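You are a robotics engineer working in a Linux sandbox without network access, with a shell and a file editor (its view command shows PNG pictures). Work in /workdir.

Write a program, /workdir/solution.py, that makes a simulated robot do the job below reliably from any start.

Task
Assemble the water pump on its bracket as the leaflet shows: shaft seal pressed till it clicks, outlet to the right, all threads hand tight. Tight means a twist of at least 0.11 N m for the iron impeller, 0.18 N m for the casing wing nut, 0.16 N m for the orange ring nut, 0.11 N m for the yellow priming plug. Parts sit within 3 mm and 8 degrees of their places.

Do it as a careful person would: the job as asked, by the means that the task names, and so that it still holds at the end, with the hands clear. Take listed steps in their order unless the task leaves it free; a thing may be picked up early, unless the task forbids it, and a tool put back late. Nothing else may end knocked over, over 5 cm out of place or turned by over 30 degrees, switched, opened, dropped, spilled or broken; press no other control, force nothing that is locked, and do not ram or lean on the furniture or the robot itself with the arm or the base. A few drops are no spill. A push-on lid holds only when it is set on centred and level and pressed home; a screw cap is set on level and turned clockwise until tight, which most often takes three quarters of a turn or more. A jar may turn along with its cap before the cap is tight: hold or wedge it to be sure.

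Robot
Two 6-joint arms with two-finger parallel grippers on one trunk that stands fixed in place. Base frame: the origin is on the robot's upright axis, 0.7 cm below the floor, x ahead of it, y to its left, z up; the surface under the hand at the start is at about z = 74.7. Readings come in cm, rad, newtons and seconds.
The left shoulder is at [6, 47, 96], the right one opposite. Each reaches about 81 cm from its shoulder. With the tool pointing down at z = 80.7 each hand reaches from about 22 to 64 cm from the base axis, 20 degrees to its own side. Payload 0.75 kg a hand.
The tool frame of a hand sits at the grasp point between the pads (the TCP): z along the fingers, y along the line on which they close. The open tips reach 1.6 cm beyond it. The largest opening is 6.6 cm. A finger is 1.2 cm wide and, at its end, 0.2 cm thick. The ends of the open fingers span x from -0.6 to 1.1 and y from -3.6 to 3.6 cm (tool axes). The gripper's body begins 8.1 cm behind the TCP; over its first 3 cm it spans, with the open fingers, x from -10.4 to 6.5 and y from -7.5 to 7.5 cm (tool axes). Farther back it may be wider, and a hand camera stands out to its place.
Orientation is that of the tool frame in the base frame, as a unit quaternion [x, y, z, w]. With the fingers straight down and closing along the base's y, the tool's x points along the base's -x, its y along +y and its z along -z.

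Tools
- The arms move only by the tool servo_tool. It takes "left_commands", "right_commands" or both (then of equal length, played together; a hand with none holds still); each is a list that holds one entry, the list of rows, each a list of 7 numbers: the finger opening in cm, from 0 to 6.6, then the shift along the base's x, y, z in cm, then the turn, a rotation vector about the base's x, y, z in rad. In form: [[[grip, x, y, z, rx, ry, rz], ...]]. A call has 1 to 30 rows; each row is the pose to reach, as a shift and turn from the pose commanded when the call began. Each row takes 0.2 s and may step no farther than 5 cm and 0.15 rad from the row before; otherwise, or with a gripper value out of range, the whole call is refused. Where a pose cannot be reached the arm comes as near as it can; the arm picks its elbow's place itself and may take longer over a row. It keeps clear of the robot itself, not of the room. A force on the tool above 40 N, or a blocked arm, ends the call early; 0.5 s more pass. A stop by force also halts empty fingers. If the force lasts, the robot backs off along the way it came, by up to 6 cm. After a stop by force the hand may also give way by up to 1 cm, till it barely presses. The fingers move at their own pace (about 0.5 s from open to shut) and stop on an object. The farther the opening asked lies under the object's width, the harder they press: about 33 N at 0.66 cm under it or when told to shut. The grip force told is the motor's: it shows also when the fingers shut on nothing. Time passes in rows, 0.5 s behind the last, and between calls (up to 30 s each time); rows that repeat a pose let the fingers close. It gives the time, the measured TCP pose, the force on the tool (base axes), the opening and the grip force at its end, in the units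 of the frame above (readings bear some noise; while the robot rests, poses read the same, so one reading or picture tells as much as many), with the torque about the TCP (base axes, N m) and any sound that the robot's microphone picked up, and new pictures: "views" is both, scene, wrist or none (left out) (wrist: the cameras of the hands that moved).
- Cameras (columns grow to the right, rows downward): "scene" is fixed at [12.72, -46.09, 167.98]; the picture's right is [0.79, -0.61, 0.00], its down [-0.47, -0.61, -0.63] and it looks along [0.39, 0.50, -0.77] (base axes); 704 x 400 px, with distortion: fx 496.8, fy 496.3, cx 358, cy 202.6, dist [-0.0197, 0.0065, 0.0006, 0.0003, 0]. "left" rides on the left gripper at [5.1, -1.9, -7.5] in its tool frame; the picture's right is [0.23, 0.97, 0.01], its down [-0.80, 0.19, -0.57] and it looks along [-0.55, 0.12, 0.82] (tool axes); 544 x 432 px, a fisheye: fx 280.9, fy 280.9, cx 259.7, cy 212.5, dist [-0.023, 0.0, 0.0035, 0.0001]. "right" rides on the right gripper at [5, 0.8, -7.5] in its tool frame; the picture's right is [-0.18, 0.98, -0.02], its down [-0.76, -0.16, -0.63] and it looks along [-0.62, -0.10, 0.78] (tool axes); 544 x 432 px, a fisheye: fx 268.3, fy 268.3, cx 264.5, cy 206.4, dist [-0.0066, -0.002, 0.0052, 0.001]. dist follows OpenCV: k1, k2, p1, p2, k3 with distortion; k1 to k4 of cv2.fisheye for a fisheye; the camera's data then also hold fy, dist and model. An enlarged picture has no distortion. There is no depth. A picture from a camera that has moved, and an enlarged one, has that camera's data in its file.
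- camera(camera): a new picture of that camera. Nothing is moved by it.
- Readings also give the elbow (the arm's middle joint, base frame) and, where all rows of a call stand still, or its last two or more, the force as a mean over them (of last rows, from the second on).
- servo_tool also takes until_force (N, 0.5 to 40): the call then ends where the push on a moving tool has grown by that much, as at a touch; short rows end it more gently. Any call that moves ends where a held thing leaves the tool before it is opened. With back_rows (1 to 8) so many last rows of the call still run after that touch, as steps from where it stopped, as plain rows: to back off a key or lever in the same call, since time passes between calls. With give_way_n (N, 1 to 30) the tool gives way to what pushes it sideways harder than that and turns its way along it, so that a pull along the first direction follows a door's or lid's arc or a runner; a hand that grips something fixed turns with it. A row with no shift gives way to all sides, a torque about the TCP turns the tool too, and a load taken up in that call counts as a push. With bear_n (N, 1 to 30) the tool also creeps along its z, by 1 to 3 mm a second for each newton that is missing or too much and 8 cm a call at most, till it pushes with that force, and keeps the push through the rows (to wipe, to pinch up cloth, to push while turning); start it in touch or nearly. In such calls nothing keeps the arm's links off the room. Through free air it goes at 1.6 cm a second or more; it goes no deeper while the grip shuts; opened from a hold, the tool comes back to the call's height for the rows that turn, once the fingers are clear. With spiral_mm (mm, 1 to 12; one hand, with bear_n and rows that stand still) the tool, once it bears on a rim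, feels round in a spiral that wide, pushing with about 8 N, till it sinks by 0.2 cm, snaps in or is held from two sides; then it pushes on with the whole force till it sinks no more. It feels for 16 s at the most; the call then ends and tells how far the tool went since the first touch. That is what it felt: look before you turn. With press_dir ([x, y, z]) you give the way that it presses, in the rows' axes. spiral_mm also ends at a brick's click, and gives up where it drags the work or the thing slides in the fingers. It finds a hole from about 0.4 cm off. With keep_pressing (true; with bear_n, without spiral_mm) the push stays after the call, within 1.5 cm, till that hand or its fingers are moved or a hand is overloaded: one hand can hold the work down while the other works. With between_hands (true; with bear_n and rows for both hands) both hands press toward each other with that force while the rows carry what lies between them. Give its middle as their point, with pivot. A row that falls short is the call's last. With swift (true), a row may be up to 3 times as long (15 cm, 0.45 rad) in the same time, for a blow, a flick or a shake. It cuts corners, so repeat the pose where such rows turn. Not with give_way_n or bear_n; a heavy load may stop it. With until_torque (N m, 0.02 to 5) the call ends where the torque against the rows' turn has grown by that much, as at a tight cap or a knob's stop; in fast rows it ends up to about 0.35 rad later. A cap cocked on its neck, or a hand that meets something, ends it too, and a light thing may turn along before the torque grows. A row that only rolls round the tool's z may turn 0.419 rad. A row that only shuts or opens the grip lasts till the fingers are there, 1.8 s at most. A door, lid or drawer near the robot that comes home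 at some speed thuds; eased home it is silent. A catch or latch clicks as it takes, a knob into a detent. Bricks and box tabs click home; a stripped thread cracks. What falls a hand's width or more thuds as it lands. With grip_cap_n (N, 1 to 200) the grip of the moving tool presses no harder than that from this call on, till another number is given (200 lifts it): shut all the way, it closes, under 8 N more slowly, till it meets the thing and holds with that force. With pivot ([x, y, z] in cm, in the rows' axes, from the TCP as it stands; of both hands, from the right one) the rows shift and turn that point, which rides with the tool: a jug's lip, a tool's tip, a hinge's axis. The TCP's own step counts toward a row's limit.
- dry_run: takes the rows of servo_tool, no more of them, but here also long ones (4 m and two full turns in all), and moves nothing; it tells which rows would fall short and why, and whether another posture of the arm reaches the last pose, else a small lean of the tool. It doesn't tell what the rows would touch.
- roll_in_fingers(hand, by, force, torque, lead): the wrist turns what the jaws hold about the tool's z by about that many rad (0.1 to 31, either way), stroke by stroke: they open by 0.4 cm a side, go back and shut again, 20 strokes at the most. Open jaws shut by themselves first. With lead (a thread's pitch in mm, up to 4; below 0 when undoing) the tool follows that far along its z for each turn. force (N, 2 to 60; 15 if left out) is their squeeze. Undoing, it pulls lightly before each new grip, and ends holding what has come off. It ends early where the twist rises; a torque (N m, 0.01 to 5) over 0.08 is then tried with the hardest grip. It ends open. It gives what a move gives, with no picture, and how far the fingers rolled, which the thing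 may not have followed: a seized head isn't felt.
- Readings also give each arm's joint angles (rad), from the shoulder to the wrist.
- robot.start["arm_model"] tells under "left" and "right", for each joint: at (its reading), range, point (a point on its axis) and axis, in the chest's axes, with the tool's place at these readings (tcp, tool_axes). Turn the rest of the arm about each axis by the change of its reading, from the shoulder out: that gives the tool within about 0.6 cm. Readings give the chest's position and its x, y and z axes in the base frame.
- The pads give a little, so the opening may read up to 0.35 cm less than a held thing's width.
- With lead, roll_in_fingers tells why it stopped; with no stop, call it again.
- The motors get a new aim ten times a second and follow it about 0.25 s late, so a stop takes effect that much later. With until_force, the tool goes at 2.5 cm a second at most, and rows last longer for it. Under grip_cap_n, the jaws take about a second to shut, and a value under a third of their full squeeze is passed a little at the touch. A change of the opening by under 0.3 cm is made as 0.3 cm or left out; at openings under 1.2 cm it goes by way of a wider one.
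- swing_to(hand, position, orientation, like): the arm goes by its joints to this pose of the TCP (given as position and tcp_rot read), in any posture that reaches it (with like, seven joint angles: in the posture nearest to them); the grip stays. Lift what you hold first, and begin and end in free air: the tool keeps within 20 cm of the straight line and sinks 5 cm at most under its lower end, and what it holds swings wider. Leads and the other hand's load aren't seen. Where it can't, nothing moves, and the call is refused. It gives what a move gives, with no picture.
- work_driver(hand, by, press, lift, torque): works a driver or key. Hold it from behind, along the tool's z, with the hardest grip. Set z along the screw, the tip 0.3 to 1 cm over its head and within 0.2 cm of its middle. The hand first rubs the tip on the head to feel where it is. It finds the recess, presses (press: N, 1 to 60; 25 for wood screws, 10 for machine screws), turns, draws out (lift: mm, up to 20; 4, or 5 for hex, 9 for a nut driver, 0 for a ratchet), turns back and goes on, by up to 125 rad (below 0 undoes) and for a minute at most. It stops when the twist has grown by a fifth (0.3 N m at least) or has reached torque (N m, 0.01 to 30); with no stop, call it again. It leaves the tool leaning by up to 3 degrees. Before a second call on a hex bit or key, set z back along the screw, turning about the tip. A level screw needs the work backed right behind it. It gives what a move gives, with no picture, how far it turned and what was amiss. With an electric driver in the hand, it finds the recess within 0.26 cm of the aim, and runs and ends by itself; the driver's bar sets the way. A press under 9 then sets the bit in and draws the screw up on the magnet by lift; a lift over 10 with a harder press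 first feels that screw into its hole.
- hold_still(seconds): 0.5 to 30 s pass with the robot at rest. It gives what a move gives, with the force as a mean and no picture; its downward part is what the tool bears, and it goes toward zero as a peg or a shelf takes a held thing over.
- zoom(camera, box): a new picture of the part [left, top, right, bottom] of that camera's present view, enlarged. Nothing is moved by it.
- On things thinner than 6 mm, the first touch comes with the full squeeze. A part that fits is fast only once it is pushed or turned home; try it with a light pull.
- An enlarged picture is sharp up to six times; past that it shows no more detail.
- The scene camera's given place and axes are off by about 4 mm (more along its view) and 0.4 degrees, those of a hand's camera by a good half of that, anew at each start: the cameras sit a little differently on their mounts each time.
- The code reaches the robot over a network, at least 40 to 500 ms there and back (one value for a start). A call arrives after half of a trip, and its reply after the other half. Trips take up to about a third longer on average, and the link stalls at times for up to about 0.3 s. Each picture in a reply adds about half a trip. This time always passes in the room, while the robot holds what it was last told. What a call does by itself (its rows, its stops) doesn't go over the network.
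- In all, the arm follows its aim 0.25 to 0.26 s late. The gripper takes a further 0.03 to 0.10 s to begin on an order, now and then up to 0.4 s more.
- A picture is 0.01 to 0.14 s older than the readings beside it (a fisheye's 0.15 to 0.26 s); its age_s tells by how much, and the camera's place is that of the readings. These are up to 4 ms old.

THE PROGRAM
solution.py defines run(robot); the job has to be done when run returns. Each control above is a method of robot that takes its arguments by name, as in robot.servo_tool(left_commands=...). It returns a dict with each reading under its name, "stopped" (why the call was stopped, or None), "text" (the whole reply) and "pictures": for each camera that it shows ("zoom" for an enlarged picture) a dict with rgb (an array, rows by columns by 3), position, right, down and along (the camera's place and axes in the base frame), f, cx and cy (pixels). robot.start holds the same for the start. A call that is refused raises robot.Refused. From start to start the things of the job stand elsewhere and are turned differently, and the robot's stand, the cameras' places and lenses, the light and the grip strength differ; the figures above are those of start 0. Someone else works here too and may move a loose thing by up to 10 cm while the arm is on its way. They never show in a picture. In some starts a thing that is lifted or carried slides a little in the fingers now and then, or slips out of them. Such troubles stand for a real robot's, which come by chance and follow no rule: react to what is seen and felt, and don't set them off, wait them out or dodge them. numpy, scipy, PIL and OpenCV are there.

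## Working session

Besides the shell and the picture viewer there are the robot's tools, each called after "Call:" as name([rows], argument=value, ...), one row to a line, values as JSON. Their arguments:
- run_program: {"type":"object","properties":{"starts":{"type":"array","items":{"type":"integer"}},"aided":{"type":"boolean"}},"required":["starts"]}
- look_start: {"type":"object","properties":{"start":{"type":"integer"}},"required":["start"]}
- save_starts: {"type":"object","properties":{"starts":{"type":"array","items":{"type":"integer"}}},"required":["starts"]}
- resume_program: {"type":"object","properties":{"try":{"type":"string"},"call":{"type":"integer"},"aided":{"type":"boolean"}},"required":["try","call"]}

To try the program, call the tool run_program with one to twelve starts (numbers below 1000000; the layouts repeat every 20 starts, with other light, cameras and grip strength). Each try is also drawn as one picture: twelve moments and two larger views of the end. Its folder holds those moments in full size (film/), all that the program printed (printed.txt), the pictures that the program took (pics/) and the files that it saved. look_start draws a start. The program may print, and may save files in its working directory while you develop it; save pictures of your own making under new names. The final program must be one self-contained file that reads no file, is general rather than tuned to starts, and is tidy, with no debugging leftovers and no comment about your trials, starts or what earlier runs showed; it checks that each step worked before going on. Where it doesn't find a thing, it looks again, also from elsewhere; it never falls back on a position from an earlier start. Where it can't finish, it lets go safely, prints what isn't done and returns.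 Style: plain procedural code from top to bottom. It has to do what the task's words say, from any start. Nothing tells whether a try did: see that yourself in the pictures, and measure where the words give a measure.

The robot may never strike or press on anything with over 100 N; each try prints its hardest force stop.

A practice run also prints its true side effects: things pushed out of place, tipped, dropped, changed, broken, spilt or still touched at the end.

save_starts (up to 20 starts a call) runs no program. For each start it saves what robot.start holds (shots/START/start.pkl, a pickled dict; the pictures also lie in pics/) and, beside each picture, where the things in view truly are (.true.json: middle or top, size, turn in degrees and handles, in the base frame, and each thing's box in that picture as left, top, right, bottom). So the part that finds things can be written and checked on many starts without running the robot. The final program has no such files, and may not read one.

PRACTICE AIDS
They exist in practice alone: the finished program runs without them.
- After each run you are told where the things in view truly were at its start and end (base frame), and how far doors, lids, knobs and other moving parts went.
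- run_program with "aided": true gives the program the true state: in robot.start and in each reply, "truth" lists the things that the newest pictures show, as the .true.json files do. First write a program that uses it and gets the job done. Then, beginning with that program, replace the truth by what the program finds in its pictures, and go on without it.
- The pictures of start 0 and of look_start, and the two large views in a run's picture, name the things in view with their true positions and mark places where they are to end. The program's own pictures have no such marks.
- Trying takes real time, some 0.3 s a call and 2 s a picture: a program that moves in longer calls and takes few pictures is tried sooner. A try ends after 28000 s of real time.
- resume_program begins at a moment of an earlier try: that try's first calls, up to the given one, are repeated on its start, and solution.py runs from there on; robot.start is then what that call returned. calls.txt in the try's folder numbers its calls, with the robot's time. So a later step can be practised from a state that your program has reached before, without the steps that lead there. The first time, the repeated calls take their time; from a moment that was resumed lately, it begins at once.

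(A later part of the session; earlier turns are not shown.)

```bash
cd /workdir/dev && ls && wc -l src/*.py && cat src/10_geometry.py src/20_motion.py
```

```text
__pycache__
b
ba.py
build.sh
calls.py
cam.py
devtail.py
e1.py
e10.py
e11.py
e12.py
e2.py
e3.py
e4.py
e5.py
e6.py
e7.py
e8.py
e9.py
ed.py
fiterr.py
fiterr2.py
kin.py
lg
lib.py
m.png
m2.png
m3.png
mont.py
o0
o1
offline.py
p1.py
p2.py
p3.py
p4.py
par
sfm.py
sh.py
src
t.py
t1.py
t2.py
t3.py
t4.py
t5.py
t6.py
t7.py
t8.py
t9.py
t_br.py
t_cal.py
t_cal2.py
t_col.py
t_col2.py
t_col3.py
t_cov.py
t_det.py
t_f2.py
t_fing.py
t_gap.py
t_hull.py
t_ins.py
t_lift.py
t_miss.py
t_p1.py
t_p2.py
t_p3.py
t_p4.py
t_plan.py
t_rank.py
t_servo.py
t_servo2.py
t_servo3.py
t_show.py
t_st.py
t_tq.py
t_tr.py
t_trim.py
trims.npy
tune.py
   256 src/10_geometry.py
   140 src/14_solids.py
    56 src/15_shapes.py
   256 src/20_motion.py
   155 src/25_fit.py
   161 src/30_calib.py
   208 src/35_find.py
   146 src/38_search.py
   151 src/40_plan.py
   236 src/45_handle.py
   110 src/50_screw.py
   216 src/60_job.py
  2091 total
"""Assemble the water pump on its bracket with two arms and their hand cameras.

Lengths are in cm, angles in rad, and a pose is a 4 x 4 matrix in the base frame.
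"""
from collections import namedtuple
from functools import cache, lru_cache, reduce
from operator import itemgetter

import cv2
import numpy as np
from numpy.linalg import inv, norm
from scipy import ndimage, sparse
from scipy.sparse.csgraph import connected_components
from scipy.spatial import ConvexHull, KDTree
from scipy.spatial.transform import Rotation

cv2.setNumThreads(1)

HANDS = ("left", "right")
OTHER = {"left": "right", "right": "left"}
UP = np.array([0.0, 0.0, 1.0])

LINK = {}    # the robot, its latest readings and the sounds that it has heard
ARM = {}     # per hand: calibration, commanded pose and grip
ROOM = {"size": 1.0}    # size of the kit, bench height, obstacles
PAST = {"grips": [], "mistakes": [], "places": {}}    # grips tried, things mistaken for parts, where lost parts last were
BODY = {}    # per thing: its kind, its pose, the hand that holds it and whether it is mounted


class Setback(Exception):
    """A step has not worked out."""


# ---------------------------------------------------------------- geometry

def frame(turn=(0, 0, 0), shift=(0, 0, 0)):
    """Pose(s) from rotation vector(s) and shift(s)."""
    turn, shift = np.broadcast_arrays(np.asarray(turn, float), np.asarray(shift, float))
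    pose = np.zeros(turn.shape[:-1] + (4, 4))
    matrix = Rotation.from_rotvec(turn.reshape(-1, 3).copy()).as_matrix()
    pose[..., :3, :3] = matrix.reshape(turn.shape + (3,))
    pose[..., :3, 3] = shift
    pose[..., 3, 3] = 1
    return pose


def spin(axis, angle):
    """Pose(s) turned about the x (0), y (1) or z (2) axis."""
    angle = np.asarray(angle, float)
    i, j = (axis + 1) % 3, (axis + 2) % 3
    pose = np.zeros(angle.shape + (4, 4)) + np.eye(4)
    pose[..., i, i] = pose[..., j, j] = np.cos(angle)
    pose[..., j, i] = np.sin(angle)
    pose[..., i, j] = -np.sin(angle)
    return pose


def shifted(pose, shift):
    return frame(shift=shift) @ pose


def turned(pose, point, angle):
    """The pose turned about the upright line through the point."""
    return frame(np.multiply.outer(angle, UP), point) @ frame(shift=-point) @ pose


def nudged(pose, twist):
    """The pose turned about its own origin by twist[:3] and shifted by twist[3:]."""
    twist = np.asarray(twist, float)
    result = frame(twist[..., :3]) @ pose
    result[..., :3, 3] = pose[..., :3, 3] + twist[..., 3:]
    return result


def twist_between(start, end):
    """The twist that nudges start into end."""
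    turn = end[..., :3, :3] @ np.swapaxes(start[..., :3, :3], -1, -2)
    return np.concatenate([Rotation.from_matrix(turn).as_rotvec(), end[..., :3, 3] - start[..., :3, 3]], -1)


def carry_points(pose, points):
    return np.asarray(points, float) @ np.swapaxes(pose[..., :3, :3], -1, -2) + (
        pose[:3, 3] if pose.ndim == 2 else pose[..., None, :3, 3])


def unit(vectors):
    return vectors / (norm(vectors, axis=-1, keepdims=True) + 1e-12)


def wrapped(angle, period=2 * np.pi):
    return (angle + period / 2) % period - period / 2


def yaw_of(pose):
    return np.arctan2(pose[..., 1, 0], pose[..., 0, 0])


def tilt_of(pose):
    return np.arccos(np.clip(pose[..., 2, 2], -1, 1))


def combinations(*values):
    """Every combination of the values, as one flat array for each."""
    return [grid.ravel() for grid in np.meshgrid(*values, indexing="ij")]


# ---------------------------------------------------------------- arms

UPPER_ARM, FOREARM, TOOL_LENGTH, ELBOW_CRANK = 30.585, 30.0, 19.98, 0.196
FULL_OPEN = 6.6
PLATFORM = np.array([19.5, 85.0])    # x of the front and z of the top of what the arms stand on


def forward(hand, joints):
    """Tool pose(s) for six joint angles, counted alike for both arms."""
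    waist, shoulder, elbow, twist, pitch, roll = np.moveaxis(np.asarray(joints, float), -1, 0)
    return (frame(shift=ARM[hand]["shoulder"]) @ spin(2, waist) @ spin(1, shoulder + ELBOW_CRANK)
            @ frame(shift=UP * UPPER_ARM) @ spin(1, elbow - ELBOW_CRANK) @ frame(shift=UP * FOREARM)
            @ spin(2, twist) @ spin(1, pitch) @ spin(2, roll) @ frame(shift=UP * TOOL_LENGTH))


def wrist_offset(hand, tool):
    return tool[..., :3, 3] - TOOL_LENGTH * tool[..., :3, 2] - ARM[hand]["shoulder"]


def inverse(hand, tool):
    """Joint angles for tool pose(s); the arm is stretched where the pose is too far."""
    wrist = wrist_offset(hand, tool)
    cosine = (np.sum(wrist ** 2, -1) - UPPER_ARM ** 2 - FOREARM ** 2) / (2 * UPPER_ARM * FOREARM)
    bend = np.arccos(np.clip(cosine, -1, 1))
    waist = np.arctan2(wrist[..., 1], wrist[..., 0])
    lift = (np.arctan2(norm(wrist[..., :2], axis=-1), wrist[..., 2])
            - np.arctan2(FOREARM * np.sin(bend), UPPER_ARM + FOREARM * np.cos(bend)))
    rest = spin(1, -lift - bend) @ spin(2, -waist) @ tool
    return np.stack([waist, lift - ELBOW_CRANK, bend + ELBOW_CRANK,
                     np.arctan2(rest[..., 1, 2], rest[..., 0, 2]), tilt_of(rest),
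                     np.arctan2(rest[..., 2, 1], -rest[..., 2, 0])], -1)


def heading(hand, point):
    """Direction from the shoulder to the point(s), seen from above."""
    offset = np.asarray(point)[..., :2] - ARM[hand]["shoulder"][:2]
    return np.arctan2(offset[..., 1], offset[..., 0])


def leaning(point, direction, lean, roll=0.0):
    """Tool pose(s) at the point with the fingers leaning from straight down toward the direction."""
    return frame(shift=point) @ spin(2, direction) @ spin(1, np.pi - np.asarray(lean)) @ spin(2, roll)


def command(name, **arguments):
    reply = getattr(LINK["robot"], name)(**arguments)
    if "left_position" in reply:
        LINK["readings"] = reply
    LINK["heard"] += str(reply.get("heard") or "")
    return reply


def read_pose(hand):
    """The tool pose as the motors tell it."""
    readings = LINK["readings"]
    return frame(Rotation.from_quat(readings[hand + "_tcp_rot"]).as_rotvec(), readings[hand + "_position"])


def gap_of(hand):
    return LINK["readings"][hand + "_finger_gap"]


def with_offsets(hand, pose, offsets):
    joints = inverse(hand, pose)
    return forward(hand, joints + offsets) @ inv(forward(hand, joints)) @ pose


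def tool_pose(hand):
    """Where the tool truly is."""
    return ARM[hand]["base"] @ with_offsets(hand, read_pose(hand), ARM[hand]["offsets"])


def as_read(hand, pose):
    """What the motors read when the tool truly is at the pose(s)."""
    return with_offsets(hand, inv(ARM[hand]["base"]) @ pose, -ARM[hand]["offsets"])


def begin(robot):
    start = robot.start
    LINK.update(robot=robot, readings=start, heard="")
    for hand in HANDS:
        lens = {key: value for key, value in start["pictures"][hand].items() if key != "rgb"}
        ARM[hand] = dict(shoulder=np.add(start["chest position"], start["arm_model"][hand]["point"][1]),
                         offsets=np.zeros(6), base=np.eye(4), slack=np.zeros(6), grip=FULL_OPEN, lens=lens,
                         size=start["pictures"][hand]["rgb"].shape[1::-1],
                         mount=inv(read_pose(hand)) @ given_pose(lens), cast=0)
        ARM[hand]["aim"] = forward(hand, joints_now(hand) - sag_of(joints_now(hand)))


# ---------------------------------------------------------------- cameras

def given_pose(picture):
    axes = np.column_stack([picture["right"], picture["down"], picture["along"]])
    return frame(Rotation.from_matrix(axes).as_rotvec(), picture["position"])


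def fisheye_gain(view, angle):
    return 1 + sum(k * angle ** (2 * n + 2) for n, k in enumerate(view["dist"]))


def project(view, points):
    """Pixels of base-frame points in a hand picture or an enlarged one."""
    local = carry_points(inv(view["pose"]), points)
    if view.get("model") == "fisheye":
        radius = norm(local[..., :2], axis=-1, keepdims=True) + 1e-9
        angle = np.arctan2(radius, local[..., 2:])
        flat = local[..., :2] / radius * angle * fisheye_gain(view, np.minimum(angle, 1.3))
    else:
        flat = local[..., :2] / np.maximum(local[..., 2:], 1e-3)
    return flat * [view["f"], view.get("fy", view["f"])] + [view["cx"], view["cy"]]


def lens_rays(view, pixels):
    """Unit rays through the pixels, in the camera's own axes."""
    flat = (np.asarray(pixels, float) - [view["cx"], view["cy"]]) / [view["f"], view.get("fy", view["f"])]
    radius = norm(flat, axis=-1, keepdims=True) + 1e-9
    angle = np.arctan(radius)
    if view.get("model") == "fisheye":
        for _ in range(6):
            angle = radius / fisheye_gain(view, angle)
    return np.concatenate([flat / radius * np.sin(angle), np.cos(angle)], -1)


def camera_now(hand):
    return dict(ARM[hand]["lens"], pose=tool_pose(hand) @ ARM[hand]["mount"])


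def as_view(camera, picture):
    """A picture with its camera's true pose and the state of both grippers."""
    view = dict(picture, camera=camera, grippers={hand: (tool_pose(hand), gap_of(hand)) for hand in HANDS})
    if camera in HANDS:
        view.update(pose=camera_now(camera)["pose"], read=read_pose(camera))
    else:
        view.update(pose=given_pose(picture))
    return view


def snapshot(hand):
    return as_view(hand, command("camera", camera=hand)["pictures"][hand])


def close_up(hand, points, margin=0.5):
    """An enlarged picture that holds the points and a margin around them."""
    spots = np.reshape(points, (-1, 1, 3)) + margin * np.vstack([np.eye(3), -np.eye(3)])
    size = np.array(ARM[hand]["size"])
    pixels = np.clip(project(camera_now(hand), spots.reshape(-1, 3)), 0, size)
    half = np.clip(np.ptp(pixels, axis=0).max() / 2, 40, size.min() / 2)
    middle = np.clip((pixels.min(0) + pixels.max(0)) / 2, half, size - half)
    box = [int(value) for value in np.r_[middle - half, middle + half]]
    return as_view(hand, command("zoom", camera=hand, box=box)["pictures"]["zoom"])


# ---------------------------------------------------------------- motion

def joints_now(hand):
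    return inverse(hand, read_pose(hand))


def joints_for(hand, pose):
    return inverse(hand, as_read(hand, pose))


def lag_of(joints):
    """How far friction keeps each moving joint behind its aim."""
    return np.array([0.0015, 0.75 * abs(sag_of(joints)[1]), 0.003, 0, 0, 0])


def sag_of(joints):
    """How far the arm's weight draws each joint past its aim."""
    upper, lower = np.sin(joints[1] + ELBOW_CRANK), np.sin(joints[1] + joints[2])
    return np.array([0, 0.0165 * upper + 0.0095 * lower + 0.0008, 0.004 * lower, 0, 0, 0])


def play(hand, aims, grip=None, **options):
    """Command a run of aims, one a row, and a finger opening. Returns why the arm stopped short, if it did."""
    arm, aims = ARM[hand], np.reshape(aims, (-1, 4, 4))
    arm["grip"] = arm["grip"] if grip is None else float(np.clip(grip, 0, FULL_OPEN))
    for first in range(0, len(aims), 30):
        twists = twist_between(arm["aim"], aims[first:first + 30])
        rows = np.c_[np.full(len(twists), arm["grip"]), twists[:, 3:], twists[:, :3]].round(6).tolist()
        reply = command("servo_tool", **{hand + "_commands": [rows]}, **options)
        if reply["stopped"] or tail(reply): say('!!', tail(reply))
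        if reply["stopped"] or "out of reach" in reply["text"]:
            arm.update(aim=read_pose(hand), slack=lag_of(joints_now(hand)))
            return reply["stopped"] or "out of reach"
        arm["aim"] = nudged(arm["aim"], twists[-1])
    return ""


def paced(poses, pace):
    """Thin a dense run of poses out to rows of at most that many cm, easing in and out."""
    steps = twist_between(poses[:-1], poses[1:])
    cost = np.maximum(norm(steps[:, :3], axis=1) / min(0.13, 0.12 * pace), norm(steps[:, 3:], axis=1) / max(pace, 1.0))
    along = np.r_[0, np.cumsum(cost)]
    ease = min(0.4, along[-1] / 3)
    marks = np.linspace(ease, along[-1] - ease, int(np.ceil(along[-1] - 2 * ease)) + 1)
    return poses[np.r_[np.searchsorted(along, marks) if along[-1] > 0.5 else [], len(poses) - 1].astype(int)]


def follow(hand, stations, grip=None, pace=4.0, trust=0.8, **options):
    """Move the joints through the stations in spite of friction and sag; shift the believed aim by a share of what was missed."""
    arm, aims = ARM[hand], []
    stations = np.vstack([inverse(hand, arm["aim"]) - arm["slack"] + sag_of(joints_now(hand)), stations])
    path = np.vstack([np.linspace(a, b, 2 + int(abs(b - a).max() / 0.003)) for a, b in zip(stations, stations[1:])])
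    for joints, step in zip(path, np.diff(path, axis=0, prepend=path[:1])):
        arm["slack"] = np.clip(arm["slack"] + 10 * step, -lag_of(joints), lag_of(joints))
        aims.append(joints + arm["slack"] - sag_of(joints))
    stopped = play(hand, paced(forward(hand, aims), pace), grip, **options)
    if not stopped:
        arm["aim"] = nudged(arm["aim"], trust * twist_between(forward(hand, path[-1]), read_pose(hand)))
    return stopped


def reckon_aim(hand):
    """Bring the believed aim nearer to the one that would hold the arm where it now is."""
    arm, joints = ARM[hand], joints_now(hand)
    arm["aim"] = nudged(arm["aim"], 0.6 * twist_between(arm["aim"], forward(hand, joints + arm["slack"] - sag_of(joints))))


def swing(hand, goal, grip=None, pace=4.0):
    """Go to a true pose by the joints."""
    return follow(hand, joints_for(hand, goal), grip, pace)


def trim(hand, goal, grip=None):
    """One short step that brings the finger tips to their place in the goal, sparing joints that would have to turn back."""
    arm, joints, tip = ARM[hand], joints_now(hand), frame(shift=TIP)
    weight = np.repeat([50.0, 300.0], 3)
    slopes = twist_between(forward(hand, joints) @ tip, forward(hand, joints + 1e-4 * np.eye(6)) @ tip) * weight / 1e-4
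    miss = twist_between(tool_pose(hand) @ tip, goal @ tip) * weight
    effort = np.array([60.0, 40, 40, 20, 20, 10])
    for _ in range(2):
        step = np.linalg.solve(slopes @ slopes.T + np.diag(effort ** 2), slopes @ miss)
        effort[step * arm["slack"] < 0] *= np.array([3, 20, 2, 1, 1, 1])[step * arm["slack"] < 0]
    step *= min(1, 0.03 / (abs(step).max() + 1e-9))
    slack = np.clip(arm["slack"] + np.array([1, 10, 1, 0, 0, 0]) * step * (abs(step) > 0.0005), -lag_of(joints), lag_of(joints))
    aim = inverse(hand, arm["aim"]) + step + slack - arm["slack"]
    arm["slack"] = slack
    return play(hand, forward(hand, aim), grip)


def tip_miss(hand, goal):
    return carry_points(goal, TIP) - carry_points(tool_pose(hand), TIP)


def bearing(hand):
    """Whether the motors tell more of an upward push on the tool than friction alone would."""
    return LINK["readings"][hand + "_contact_force"][2] > 7.5


def settle(hand, goal, tolerance=0.05, tries=6):
    for _ in range(tries):
        if norm(tip_miss(hand, goal) * [1, 1, 0.4]) < tolerance:
            break
        trim(hand, goal)


def sink(hand, goal, step=0.15, steer=1.0, patience=0.1):
    """Go down to the goal in short steps, slower while off centre, or until the tool bears on something. Returns the height left."""
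    refused = 0.0
    for _ in range(70):
        miss = tip_miss(hand, goal)
        if miss[2] > -0.04 or refused > (patience if bearing(hand) else 2.0):
            break
        down = min(-miss[2], np.clip(1.7 * step - 1.2 * steer * norm(miss[:2]), step / 4, step))
        if trim(hand, shifted(goal, miss * [steer - 1, steer - 1, -1] - down * UP)):
            break
        refused = max(0.0, refused + 0.8 * down - (tip_miss(hand, goal)[2] - miss[2]))
    return -tip_miss(hand, goal)[2]


# ---------------------------------------------------------------- keeping clear

def strain(hand, tools):
    """How awkward the tool pose(s) are for the arm; infinite where it cannot get there."""
    _, shoulder, elbow, twist, pitch, roll = np.moveaxis(inverse(hand, tools) - ARM[hand]["offsets"], -1, 0)
    values = np.stack([norm(wrist_offset(hand, tools), axis=-1), shoulder, elbow, abs(twist), pitch, pitch, abs(roll)], -1)
    easy, utmost = np.array([[55.5, 1.0, 2.5, 1.4, 0.65, 1.7, 2.2], [59.55, 1.21, 2.9, 2.6, 0.1, 2.1, 2.85]])
    shares = np.maximum((values - easy) / (utmost - easy), 0)
    return np.where(shares.max(-1) < 1, shares ** 2 @ [2.3, 3, 2, 2, 3.8, 2, 2] + 0.03 * abs(roll), np.inf)


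@cache
def feelers(kind):
    """Points on a finger or on the gripper's body, densest at the finger's end."""
    points = np.vstack([piece_edges(SHAPES[kind][0], UP)[0], solid(kind)["skin"]])
    spacing = 0.3 * 2.0 ** np.digitize(-points[:, 2:], [1.2, 4.7]) if kind == "finger" else np.full((len(points), 1), 1.8)
    return points[np.unique(np.c_[np.round(points / spacing), spacing], axis=0, return_index=True)[1]]


def gripper_points(gaps):
    fingers = [finger for gap in np.ravel(gaps) for finger in gripper_solids(np.eye(4), gap)[:2]]
    return np.vstack([*(carry_points(pose, feelers(kind)) for kind, pose in fingers), feelers("gripper")])


def room_at(points, without=None, most=3.0):
    """Distance of each point from the nearest thing or the robot's own platform, the bench aside."""
    room = np.minimum(ROOM["obstacles"].query(points, distance_upper_bound=most)[0],
                      np.max(points[..., ::2] - PLATFORM, axis=-1).clip(max=most))
    for kind, pose in standing(without):
        near = norm(points - middle_of(kind, pose), axis=-1) < 0.6 * norm(solid(kind)["high"] - solid(kind)["low"]) + most
        if near.any():
            room[near] = np.minimum(room[near], distance_to(kind, pose, points[near]))
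    return room


def crowding(tools, gaps, without=None, margin=0.3, load=None):
    """For each tool pose, 0 where the gripper has all the room it wants at the opening(s) and 1 where it touches something."""
    if len(tools) > 200:
        return np.concatenate([crowding(some, gaps, without, margin, load) for some in np.array_split(tools, 8)])
    own = gripper_points(gaps)
    if load:
        own = np.vstack([own, skin_of(load["kind"], load["held"])[::3]])
    points = carry_points(tools, own)
    studs = carry_points(inv(tools) @ BODY["bracket"]["pose"], STUD_ENDS * ROOM["size"])
    rooms = [(own, np.minimum(room_at(points, without), points[..., 2] - ROOM["bench"] + 0.3)),
             *((studs, distance_to(*piece, studs) - 0.25) for piece in gripper_solids(np.eye(4), np.max(gaps)))]
    return np.max([np.max(1 - room / np.minimum(margin + 0.12 * norm(spots - TIP, axis=-1), 2.5), axis=-1, initial=0.0)
                   for spots, room in rooms], axis=0)


def price_of(crowded):
    return 2 * crowded ** 2 + 60 * max(crowded - 0.8, 0)


def cheapest(costs, surcharge, patience=150):
    """Index and total of the cheapest choice, reckoning the surcharge only for those that may still win."""
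    best = None, np.inf
    for flat in np.argsort(costs, axis=None)[:patience]:
        index = np.unravel_index(flat, costs.shape)
        if costs[index] >= best[1] - 0.1:
            break
        best = min(best, (index, costs[index] + surcharge(*index)), key=itemgetter(1))
    return best


def raised(hand, tool, height):
    """The tool pose lifted by that much, and drawn in as far as the arm needs."""
    wrist = wrist_offset(hand, tool) + height * UP
    return shifted(tool, height * UP - unit(wrist * [1, 1, 0]) * max(0, norm(wrist) - 59.6))


def rise(hand, height, grip=None, pace=1.0):
    return follow(hand, [joints_for(hand, raised(hand, tool_pose(hand), share * height)) for share in (0.3, 0.6, 1)], grip, pace)


def travel(hand, goal, grip=None):
    """Go up, over and down to the goal, as low as the things on the way allow."""
    park(OTHER[hand])
    start, load, best = tool_pose(hand), load_of(hand), (np.inf, None)
    hanging = -UP * DROOP * bool(load and load["kind"] == "gasket")
    for height in (0, 5, 9, 13, 17, 22, 28):
        lifts = [max(ROOM["bench"] + height - pose[2, 3], least) for pose, least in ((start, 0), (goal, 1))]
        stations = joints_for(hand, np.array([start, raised(hand, start, lifts[0] / 2), raised(hand, start, lifts[0]),
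                                              raised(hand, goal, lifts[1]), raised(hand, goal, lifts[1] / 2), goal]))
        way = shifted(paced(forward(hand, np.linspace(stations[2], stations[3], 200) + ARM[hand]["offsets"]), 2.0), hanging)
        best = min(best, (crowding(way, max(gap_of(hand), grip or 0), margin=2.5, load=load).max(), stations), key=itemgetter(0))
        if best[0] < 0.2 or norm(twist_between(start, goal) * [10, 10, 6, 1, 1, 0]) < 1.5:
            break
    stopped = follow(hand, best[1][1:], grip, 2.5 if load else 3.5)
    if "left the tool" in stopped and gap_of(hand) > 0.15:    # a soft part that is held lightly can seem lost
        travel(hand, goal, grip)
    elif stopped:
        raise Setback(f"the {hand} arm has not got to its goal: {stopped}")


def park(hand):
    """Take the hand up and out of the way, and right its wrist if that has folded over."""
    goal = leaning(ARM[hand]["shoulder"] + [24, 0, 6], 0.0, 0.1)
    if norm(tool_pose(hand)[:3, 3] - goal[:3, 3]) > 8:
        lifted = raised(hand, tool_pose(hand), max(0, goal[2, 3] - 6 - tool_pose(hand)[2, 3]))
        follow(hand, joints_for(hand, np.array([lifted, goal])))
    if LINK["readings"][hand + "_joint angles"][5] * LINK["robot"].start[hand + "_joint angles"][5] < 0:
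        start = LINK["robot"].start
        command("swing_to", hand=hand, position=goal[:3, 3].tolist(), orientation=list(start[hand + "_tcp_rot"]),
                like=[0, *start[hand + "_joint angles"][1:6], 0])
        ARM[hand].update(aim=read_pose(hand), slack=np.zeros(6))


def viewpoint(point, distance, hands=HANDS, wish=None):
    """A hand and its pose for a free look at the point, from about the direction that is wished for."""
    direction, lean = combinations(np.arange(0, 2 * np.pi, np.pi / 12), np.arange(-0.45, 0.8, 0.15))
    ray = unit(np.array([-0.3, 0, 1]))
    tools = np.array([leaning(point, direction, lean) @ frame(shift=-ARM[hand]["mount"][:3, 3] - distance * ray) for hand in hands])
    sides = -tools[0, :, :3, :3] @ ray
    costs = np.array([strain(hand, own) + 0.01 * norm(tool_pose(hand)[:3, 3] - point) for hand, own in zip(hands, tools)])
    costs += 4 * abs(sides[:, 2] - 0.85) if wish is None else 6 * norm(sides - unit(wish), axis=1)
    screens = [(kind, pose) for kind, pose in standing() if norm(middle_of(kind, pose)[:2] - point[:2]) > 2]

    def surcharge(side, number):
        line = point + np.outer(np.arange(2, distance, 0.7), sides[number])
        hidden = np.sum(ROOM["obstacles"].query(line)[0] < 1.2) + 4 * (not in_sight(point[None], line[-1], screens)[0])
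        return min(hidden, 4) + price_of(crowding(tools[side, number], FULL_OPEN, margin=2.5))

    index, cost = cheapest(costs, surcharge)
    if cost > 20:
        raise Setback("no hand can look there")
    return hands[index[0]], tools[index]


def look_at(point, radius, hands=HANDS, wish=None):
    """Take a hand's camera to where it sees that far round the point. Returns the hand."""
    hand, tool = viewpoint(point, 15 + radius, hands, wish)
    travel(hand, tool, FULL_OPEN)
    command("hold_still", seconds=0.5)
    return hand
```

```bash
cd /workdir/dev && cat src/40_plan.py
```

```text
# ---------------------------------------------------------------- choosing grips

ALL_ROUND = np.arange(24) * np.pi / 12


def pinch(height, width, depth, floor, directions=range(0, 180, 15), price=0.0, aside=0.0, tipped=0.0):
    """A way to hold a part: at that height and width, that deep between the fingers, which stay above the floor."""
    directions = np.radians(np.r_[directions, np.add(directions, 180)])
    return dict(height=height, width=width, depth=depth, floor=floor, directions=directions, price=price, aside=aside, tipped=tipped)


PINCHES = {
    "seal": [pinch(0.7, 2.45, 0.4, 0.15)],
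    "shim": [pinch(0.1, 2.23, 0.1, -0.01)],
    "impeller": [pinch(2.05, 1.92, 0.45, 1.48)],
    "gasket": [pinch(0.15, 0.6, 0.15, -0.01, aside=side) for side in (4.9, -4.9)],
    "diffuser": [pinch(4.2, 3.04, 0.6, 3.4)],
    "neck ring": [*[pinch(0.32, 0.64, 0.22, 0.06, aside=side) for side in (1.92, -1.92)], pinch(0.32, 4.4, 0.22, 0.06, price=25.0)],
    "casing": [pinch(5.7, 4.0, 0.8, 4.5)],
    "wing nut": [pinch(0.6, 1.2, 0.3, 0.15, [-20, -10, 0, 10, 20]),
                 *[pinch(0.6, 1.25, 0.3, 0.25, [-20, 20], 1.5, tipped=angle) for angle in (0.17, -0.17)],
                 pinch(1.05, 2.85, 0.55, 0.2, [90], 0.5), pinch(1.05, 2.8, 0.55, 0.2, [80, 100, 110], 1.0),
                 *[pinch(1.05, 2.85, 0.55, 0.3, [80, 100], 2.0, tipped=angle) for angle in (0.14, -0.14)],
                 pinch(1.05, 2.85, 0.08, 0.2, [90], 2.5)],
    "washer": [pinch(0.125, 2.2, 0.125, -0.01)],
    "plug": [pinch(2.25, 0.5, 0.5, 1.6, [0]), pinch(2.5, 0.5, 0.3, 1.6, [0], 1.0), pinch(2.25, 0.75, 0.5, 1.6, [-10, 10], 1.5),
             pinch(2.2, 2.18, 0.5, 1.6, [90], 1.0), pinch(2.2, 2.18, 0.5, 1.6, [80, 100], 1.5),
             pinch(1.28, 2.25, 0.4, -1, price=2.0),
             *[pinch(1.43, 2.85 + abs(angle), 0.3 - abs(angle), -1, [0, 90], 3.0 + 5 * abs(angle), tipped=side * QUARTER + angle)
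               for side in (1, -1) for angle in (0, 0.33, -0.33)]],
    "valve": [pinch(1.7, 1.58, 0.45, 1.15)],
    "hose tail": [pinch(3.2, 2.4, 0.8, 0.6)],
    "ring nut": [pinch(1.1, 5.16, 0.6, 0.3)],
}
# holds aslant the wings, which are steady only while the nut is on its stud
TURNING_PINCHES = {"wing nut": [pinch(1.05, width, 0.55, 0.2, [direction], 2.0 + 5 * abs(angle), tipped=angle)
                                for direction, width in ((120, 2.6), (130, 2.25), (140, 1.7)) for angle in (0, 0.17, -0.17)]}


@cache
def grips_of(kind, turning=False):
    """Tool poses in the part's own frame, the widths that they hold, and how poor they are."""
    size, found = ROOM["size"], []
    for way in PINCHES[kind] + TURNING_PINCHES.get(kind, []) * turning:
        direction, lean = combinations(way["directions"], np.r_[-3.1:-1.25:0.2, -1.2:1.25:0.1, 1.3:3.2:0.2])
        sine = abs(np.sin(lean))
        too_low = np.maximum(way["depth"] * np.maximum(np.cos(lean), 0) + 0.5 * sine - way["height"] + way["floor"], 0)
        to_corner = np.minimum(too_low / (sine + 1e-6), 1.3 * sine)
        spot = TIP + np.c_[to_corner * np.sign(lean), np.full(len(lean), way["aside"] * size), too_low - to_corner * sine - way["depth"]]
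        tools = (frame(np.outer(direction, UP), UP * way["height"] * size) @ spin(0, way["tipped"]) @ spin(1, np.pi - lean)
                 @ frame(shift=-spot))
        points = gripper_points(way["width"] * size + 0.2)
        fits = distance_to(kind, np.eye(4), carry_points(tools, points[points[:, 2] > -4][::2])).min(1) > -0.02
        found.append((tools[fits], np.full(fits.sum(), way["width"] * size), way["price"] + 6 * (to_corner * sine)[fits]))
    return [np.concatenate(column) for column in zip(*found)]


def grip_costs(hand, kind, pose, lift=1.5):
    """For each grip on the part at that pose, how awkward it is there and that much higher, the things around it aside."""
    tools = pose @ grips_of(kind)[0]
    lowest = skin_of(kind, pose)[:, 2].min()
    corners = np.vstack([piece["corners"].reshape(-1, 3) for piece in SHAPES["gripper"]])
    fine = ((tools[:, 2, 2] < -0.3) & (abs(tools[:, 2, 1]) < 0.45)
            & (carry_points(tools, corners)[..., 2].min(1) > np.clip(lowest, ROOM["bench"], ROOM["bench"] + 1) + 0.5)
            & (carry_points(tools, TIP + [[0.5, 0, 0], [-0.5, 0, 0]])[..., 2].min(1) > lowest - 0.1))
    costs = np.full(len(tools), np.inf)
    costs[fine] = (np.maximum(strain(hand, tools[fine]), strain(hand, shifted(tools[fine], lift * UP)))
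                   + 1.5 * np.arccos(-tools[fine, 2, 2].clip(-1)) ** 2 + 12 * tools[fine, 2, 1] ** 2)
    if kind == "casing":
        over = overreach(hand, tools)
        costs += np.where(over < 3, 0.5 * over ** 2, 1.5 * over if lift < 2 else np.inf)
    return costs


def overreach(hand, tools):
    """By how much the arm is stretched farther than is good for lifting the heavy casing."""
    reach = norm(tools[..., :2, 3] - ARM[hand]["shoulder"][:2], axis=-1)
    return np.maximum(0.435 * reach + 0.565 * norm(wrist_offset(hand, tools), axis=-1) - 58.7, 0)


def free_spot(name):
    """The best empty place on the bench that both hands reach."""
    spots = np.column_stack(combinations(np.arange(29, 43, 1.5), np.arange(-15, 15.1, 1.5), [ROOM["bench"] + 1]))
    stretch = np.max([norm(spots[:, :2] - ARM[hand]["shoulder"][:2], axis=1) for hand in HANDS], axis=0)
    merit = np.minimum(room_at(spots, name, 14) - radius_of(kind_of(name)), 7) - 0.2 * norm(spots[:, :2] - [34, 0], axis=1)
    return spots[np.argmax(merit - 3 * np.maximum(stretch - 65, 0) * (name == "casing"))] - UP


def resting_poses(name):
    """Poses in which the part can be set down on an empty place, to be taken anew."""
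    kind, pose = BODY[name]["kind"], BODY[name]["pose"]
    lies = ([frame(shift=-middle_of(kind, pose)) @ pose] * bool(tilt_of(pose) > 0.8) + [np.eye(4)] * (kind != "plug")
            + [spin(0, 1.7), spin(0, -1.7)] * bool(tilt_of(pose) > 2.3))
    spot = free_spot(name)
    poses = np.concatenate([frame(np.outer(ALL_ROUND[::2], UP), spot - UP * skin_of(kind, lie)[:, 2].min()) @ lie
                            for lie in lies or [np.eye(4)]])
    room = room_at(skin_of(kind, poses), name, 0.8).min(1)
    return poses[room > room.max() - 0.3]


def staleness(name, tools):
    """For each tool pose, how like it is to those with which the part has been tried before."""
    return sum(np.maximum(1 - norm((tools - tried) * [0.9, 0.9, 0.9, 0.2], axis=(1, 2)), 0)
               for other, tried in PAST["grips"] if other == name)


def plan_carry(name, seats, askew=0.0):
    """The part's next move, to a seat or to a stop on the bench: its cost, the hand, the grip and its width, and the goal."""
    kind, lying = BODY[name]["kind"], BODY[name]["pose"]
    pose = turned(lying, middle_of(kind, lying), askew)
    tools, widths, prices = grips_of(kind)
    goals = np.concatenate([seats, resting_poses(name)])
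    clear_at = SEATS[kind].entry + 0.4 if kind == "neck ring" else 0.7 * SEATS[kind].down
    ends = np.concatenate([shifted(seats, clear_at * UP), goals[len(seats):]])
    taking = np.array([grip_costs(hand, kind, pose) for hand in HANDS]) + prices + 3 * staleness(name, pose @ tools)
    giving = np.array([[grip_costs(hand, kind, goal, SEATS[kind].entry + 0.7) for hand in HANDS] for goal in goals])
    if kind in TIGHT:
        giving[:len(seats)] += sum(np.minimum(np.roll(giving[:len(seats)], back, 0), 4) for back in (1, 2, 3, 4)) / 4
    known = {}

    def cramped(place, grip):
        tool = place @ tools[grip]
        key = (np.round(tool, 2) + 0.0).tobytes(), widths[grip]
        if key not in known:
            known[key] = price_of(crowding(shifted(tool, np.outer([0, 1.2, 2.5], UP)), widths[grip] + [0, 0.8], name).max())
            if known[key] < 20:
                screens = standing(name) + gripper_solids(shifted(tool, UP / 2), widths[grip])[:2]
                seen = in_sight(skin_of(kind, place)[::9] + UP / 2, carry_points(tool, [5, 0, -7.5]) + UP / 2, screens)
                known[key] += 6 * (1 - seen.mean()) ** 2
        return known[key]

    onward = np.zeros(len(goals))
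    for stop in range(len(seats), len(goals)):
        cost = cheapest(giving[:len(seats)] + giving[stop] + prices,
                        lambda seat, _, grip: cramped(ends[seat], grip) + cramped(goals[stop], grip), 12)[1]
        onward[stop] = bool(len(seats)) * (3 + min(cost, 30)) + 0.3 * tilt_of(goals[stop])
    index, cost = cheapest(giving + taking + onward[:, None, None],
                           lambda goal, _, grip: cramped(pose, grip) + (cramped(pose, grip) < 20 and cramped(ends[goal], grip)), 3000)
    if len(seats): say('plan', name, askew, index and (HANDS[index[1]], bool(index[0] < len(seats)), np.degrees(np.pi - tilt_of(np.array([pose, goals[index[0]]]) @ tools[index[2]])).round(), widths[index[2]].round(1)), cost, 'checks', len(known))
    goal, side, grip = index or (0, 0, 0)
    return cost + 15 * abs(askew), HANDS[side], inv(lying) @ pose @ tools[grip], widths[grip] + 2 * abs(askew), goals[goal]


def choose_move(name, seats):
    """Plan the part's next move; one that lies awkwardly may be gripped askew, so that the fingers turn it into line."""
    move = plan_carry(name, seats)
    if move[0] > 12 and (tilt_of(BODY[name]["pose"]) > 0.3 or kind_of(name) in WINGED):
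        move = min([move, *(plan_carry(name, seats, askew) for askew in (0.25, -0.25, 0.55, -0.55))], key=itemgetter(0))
    return move
```

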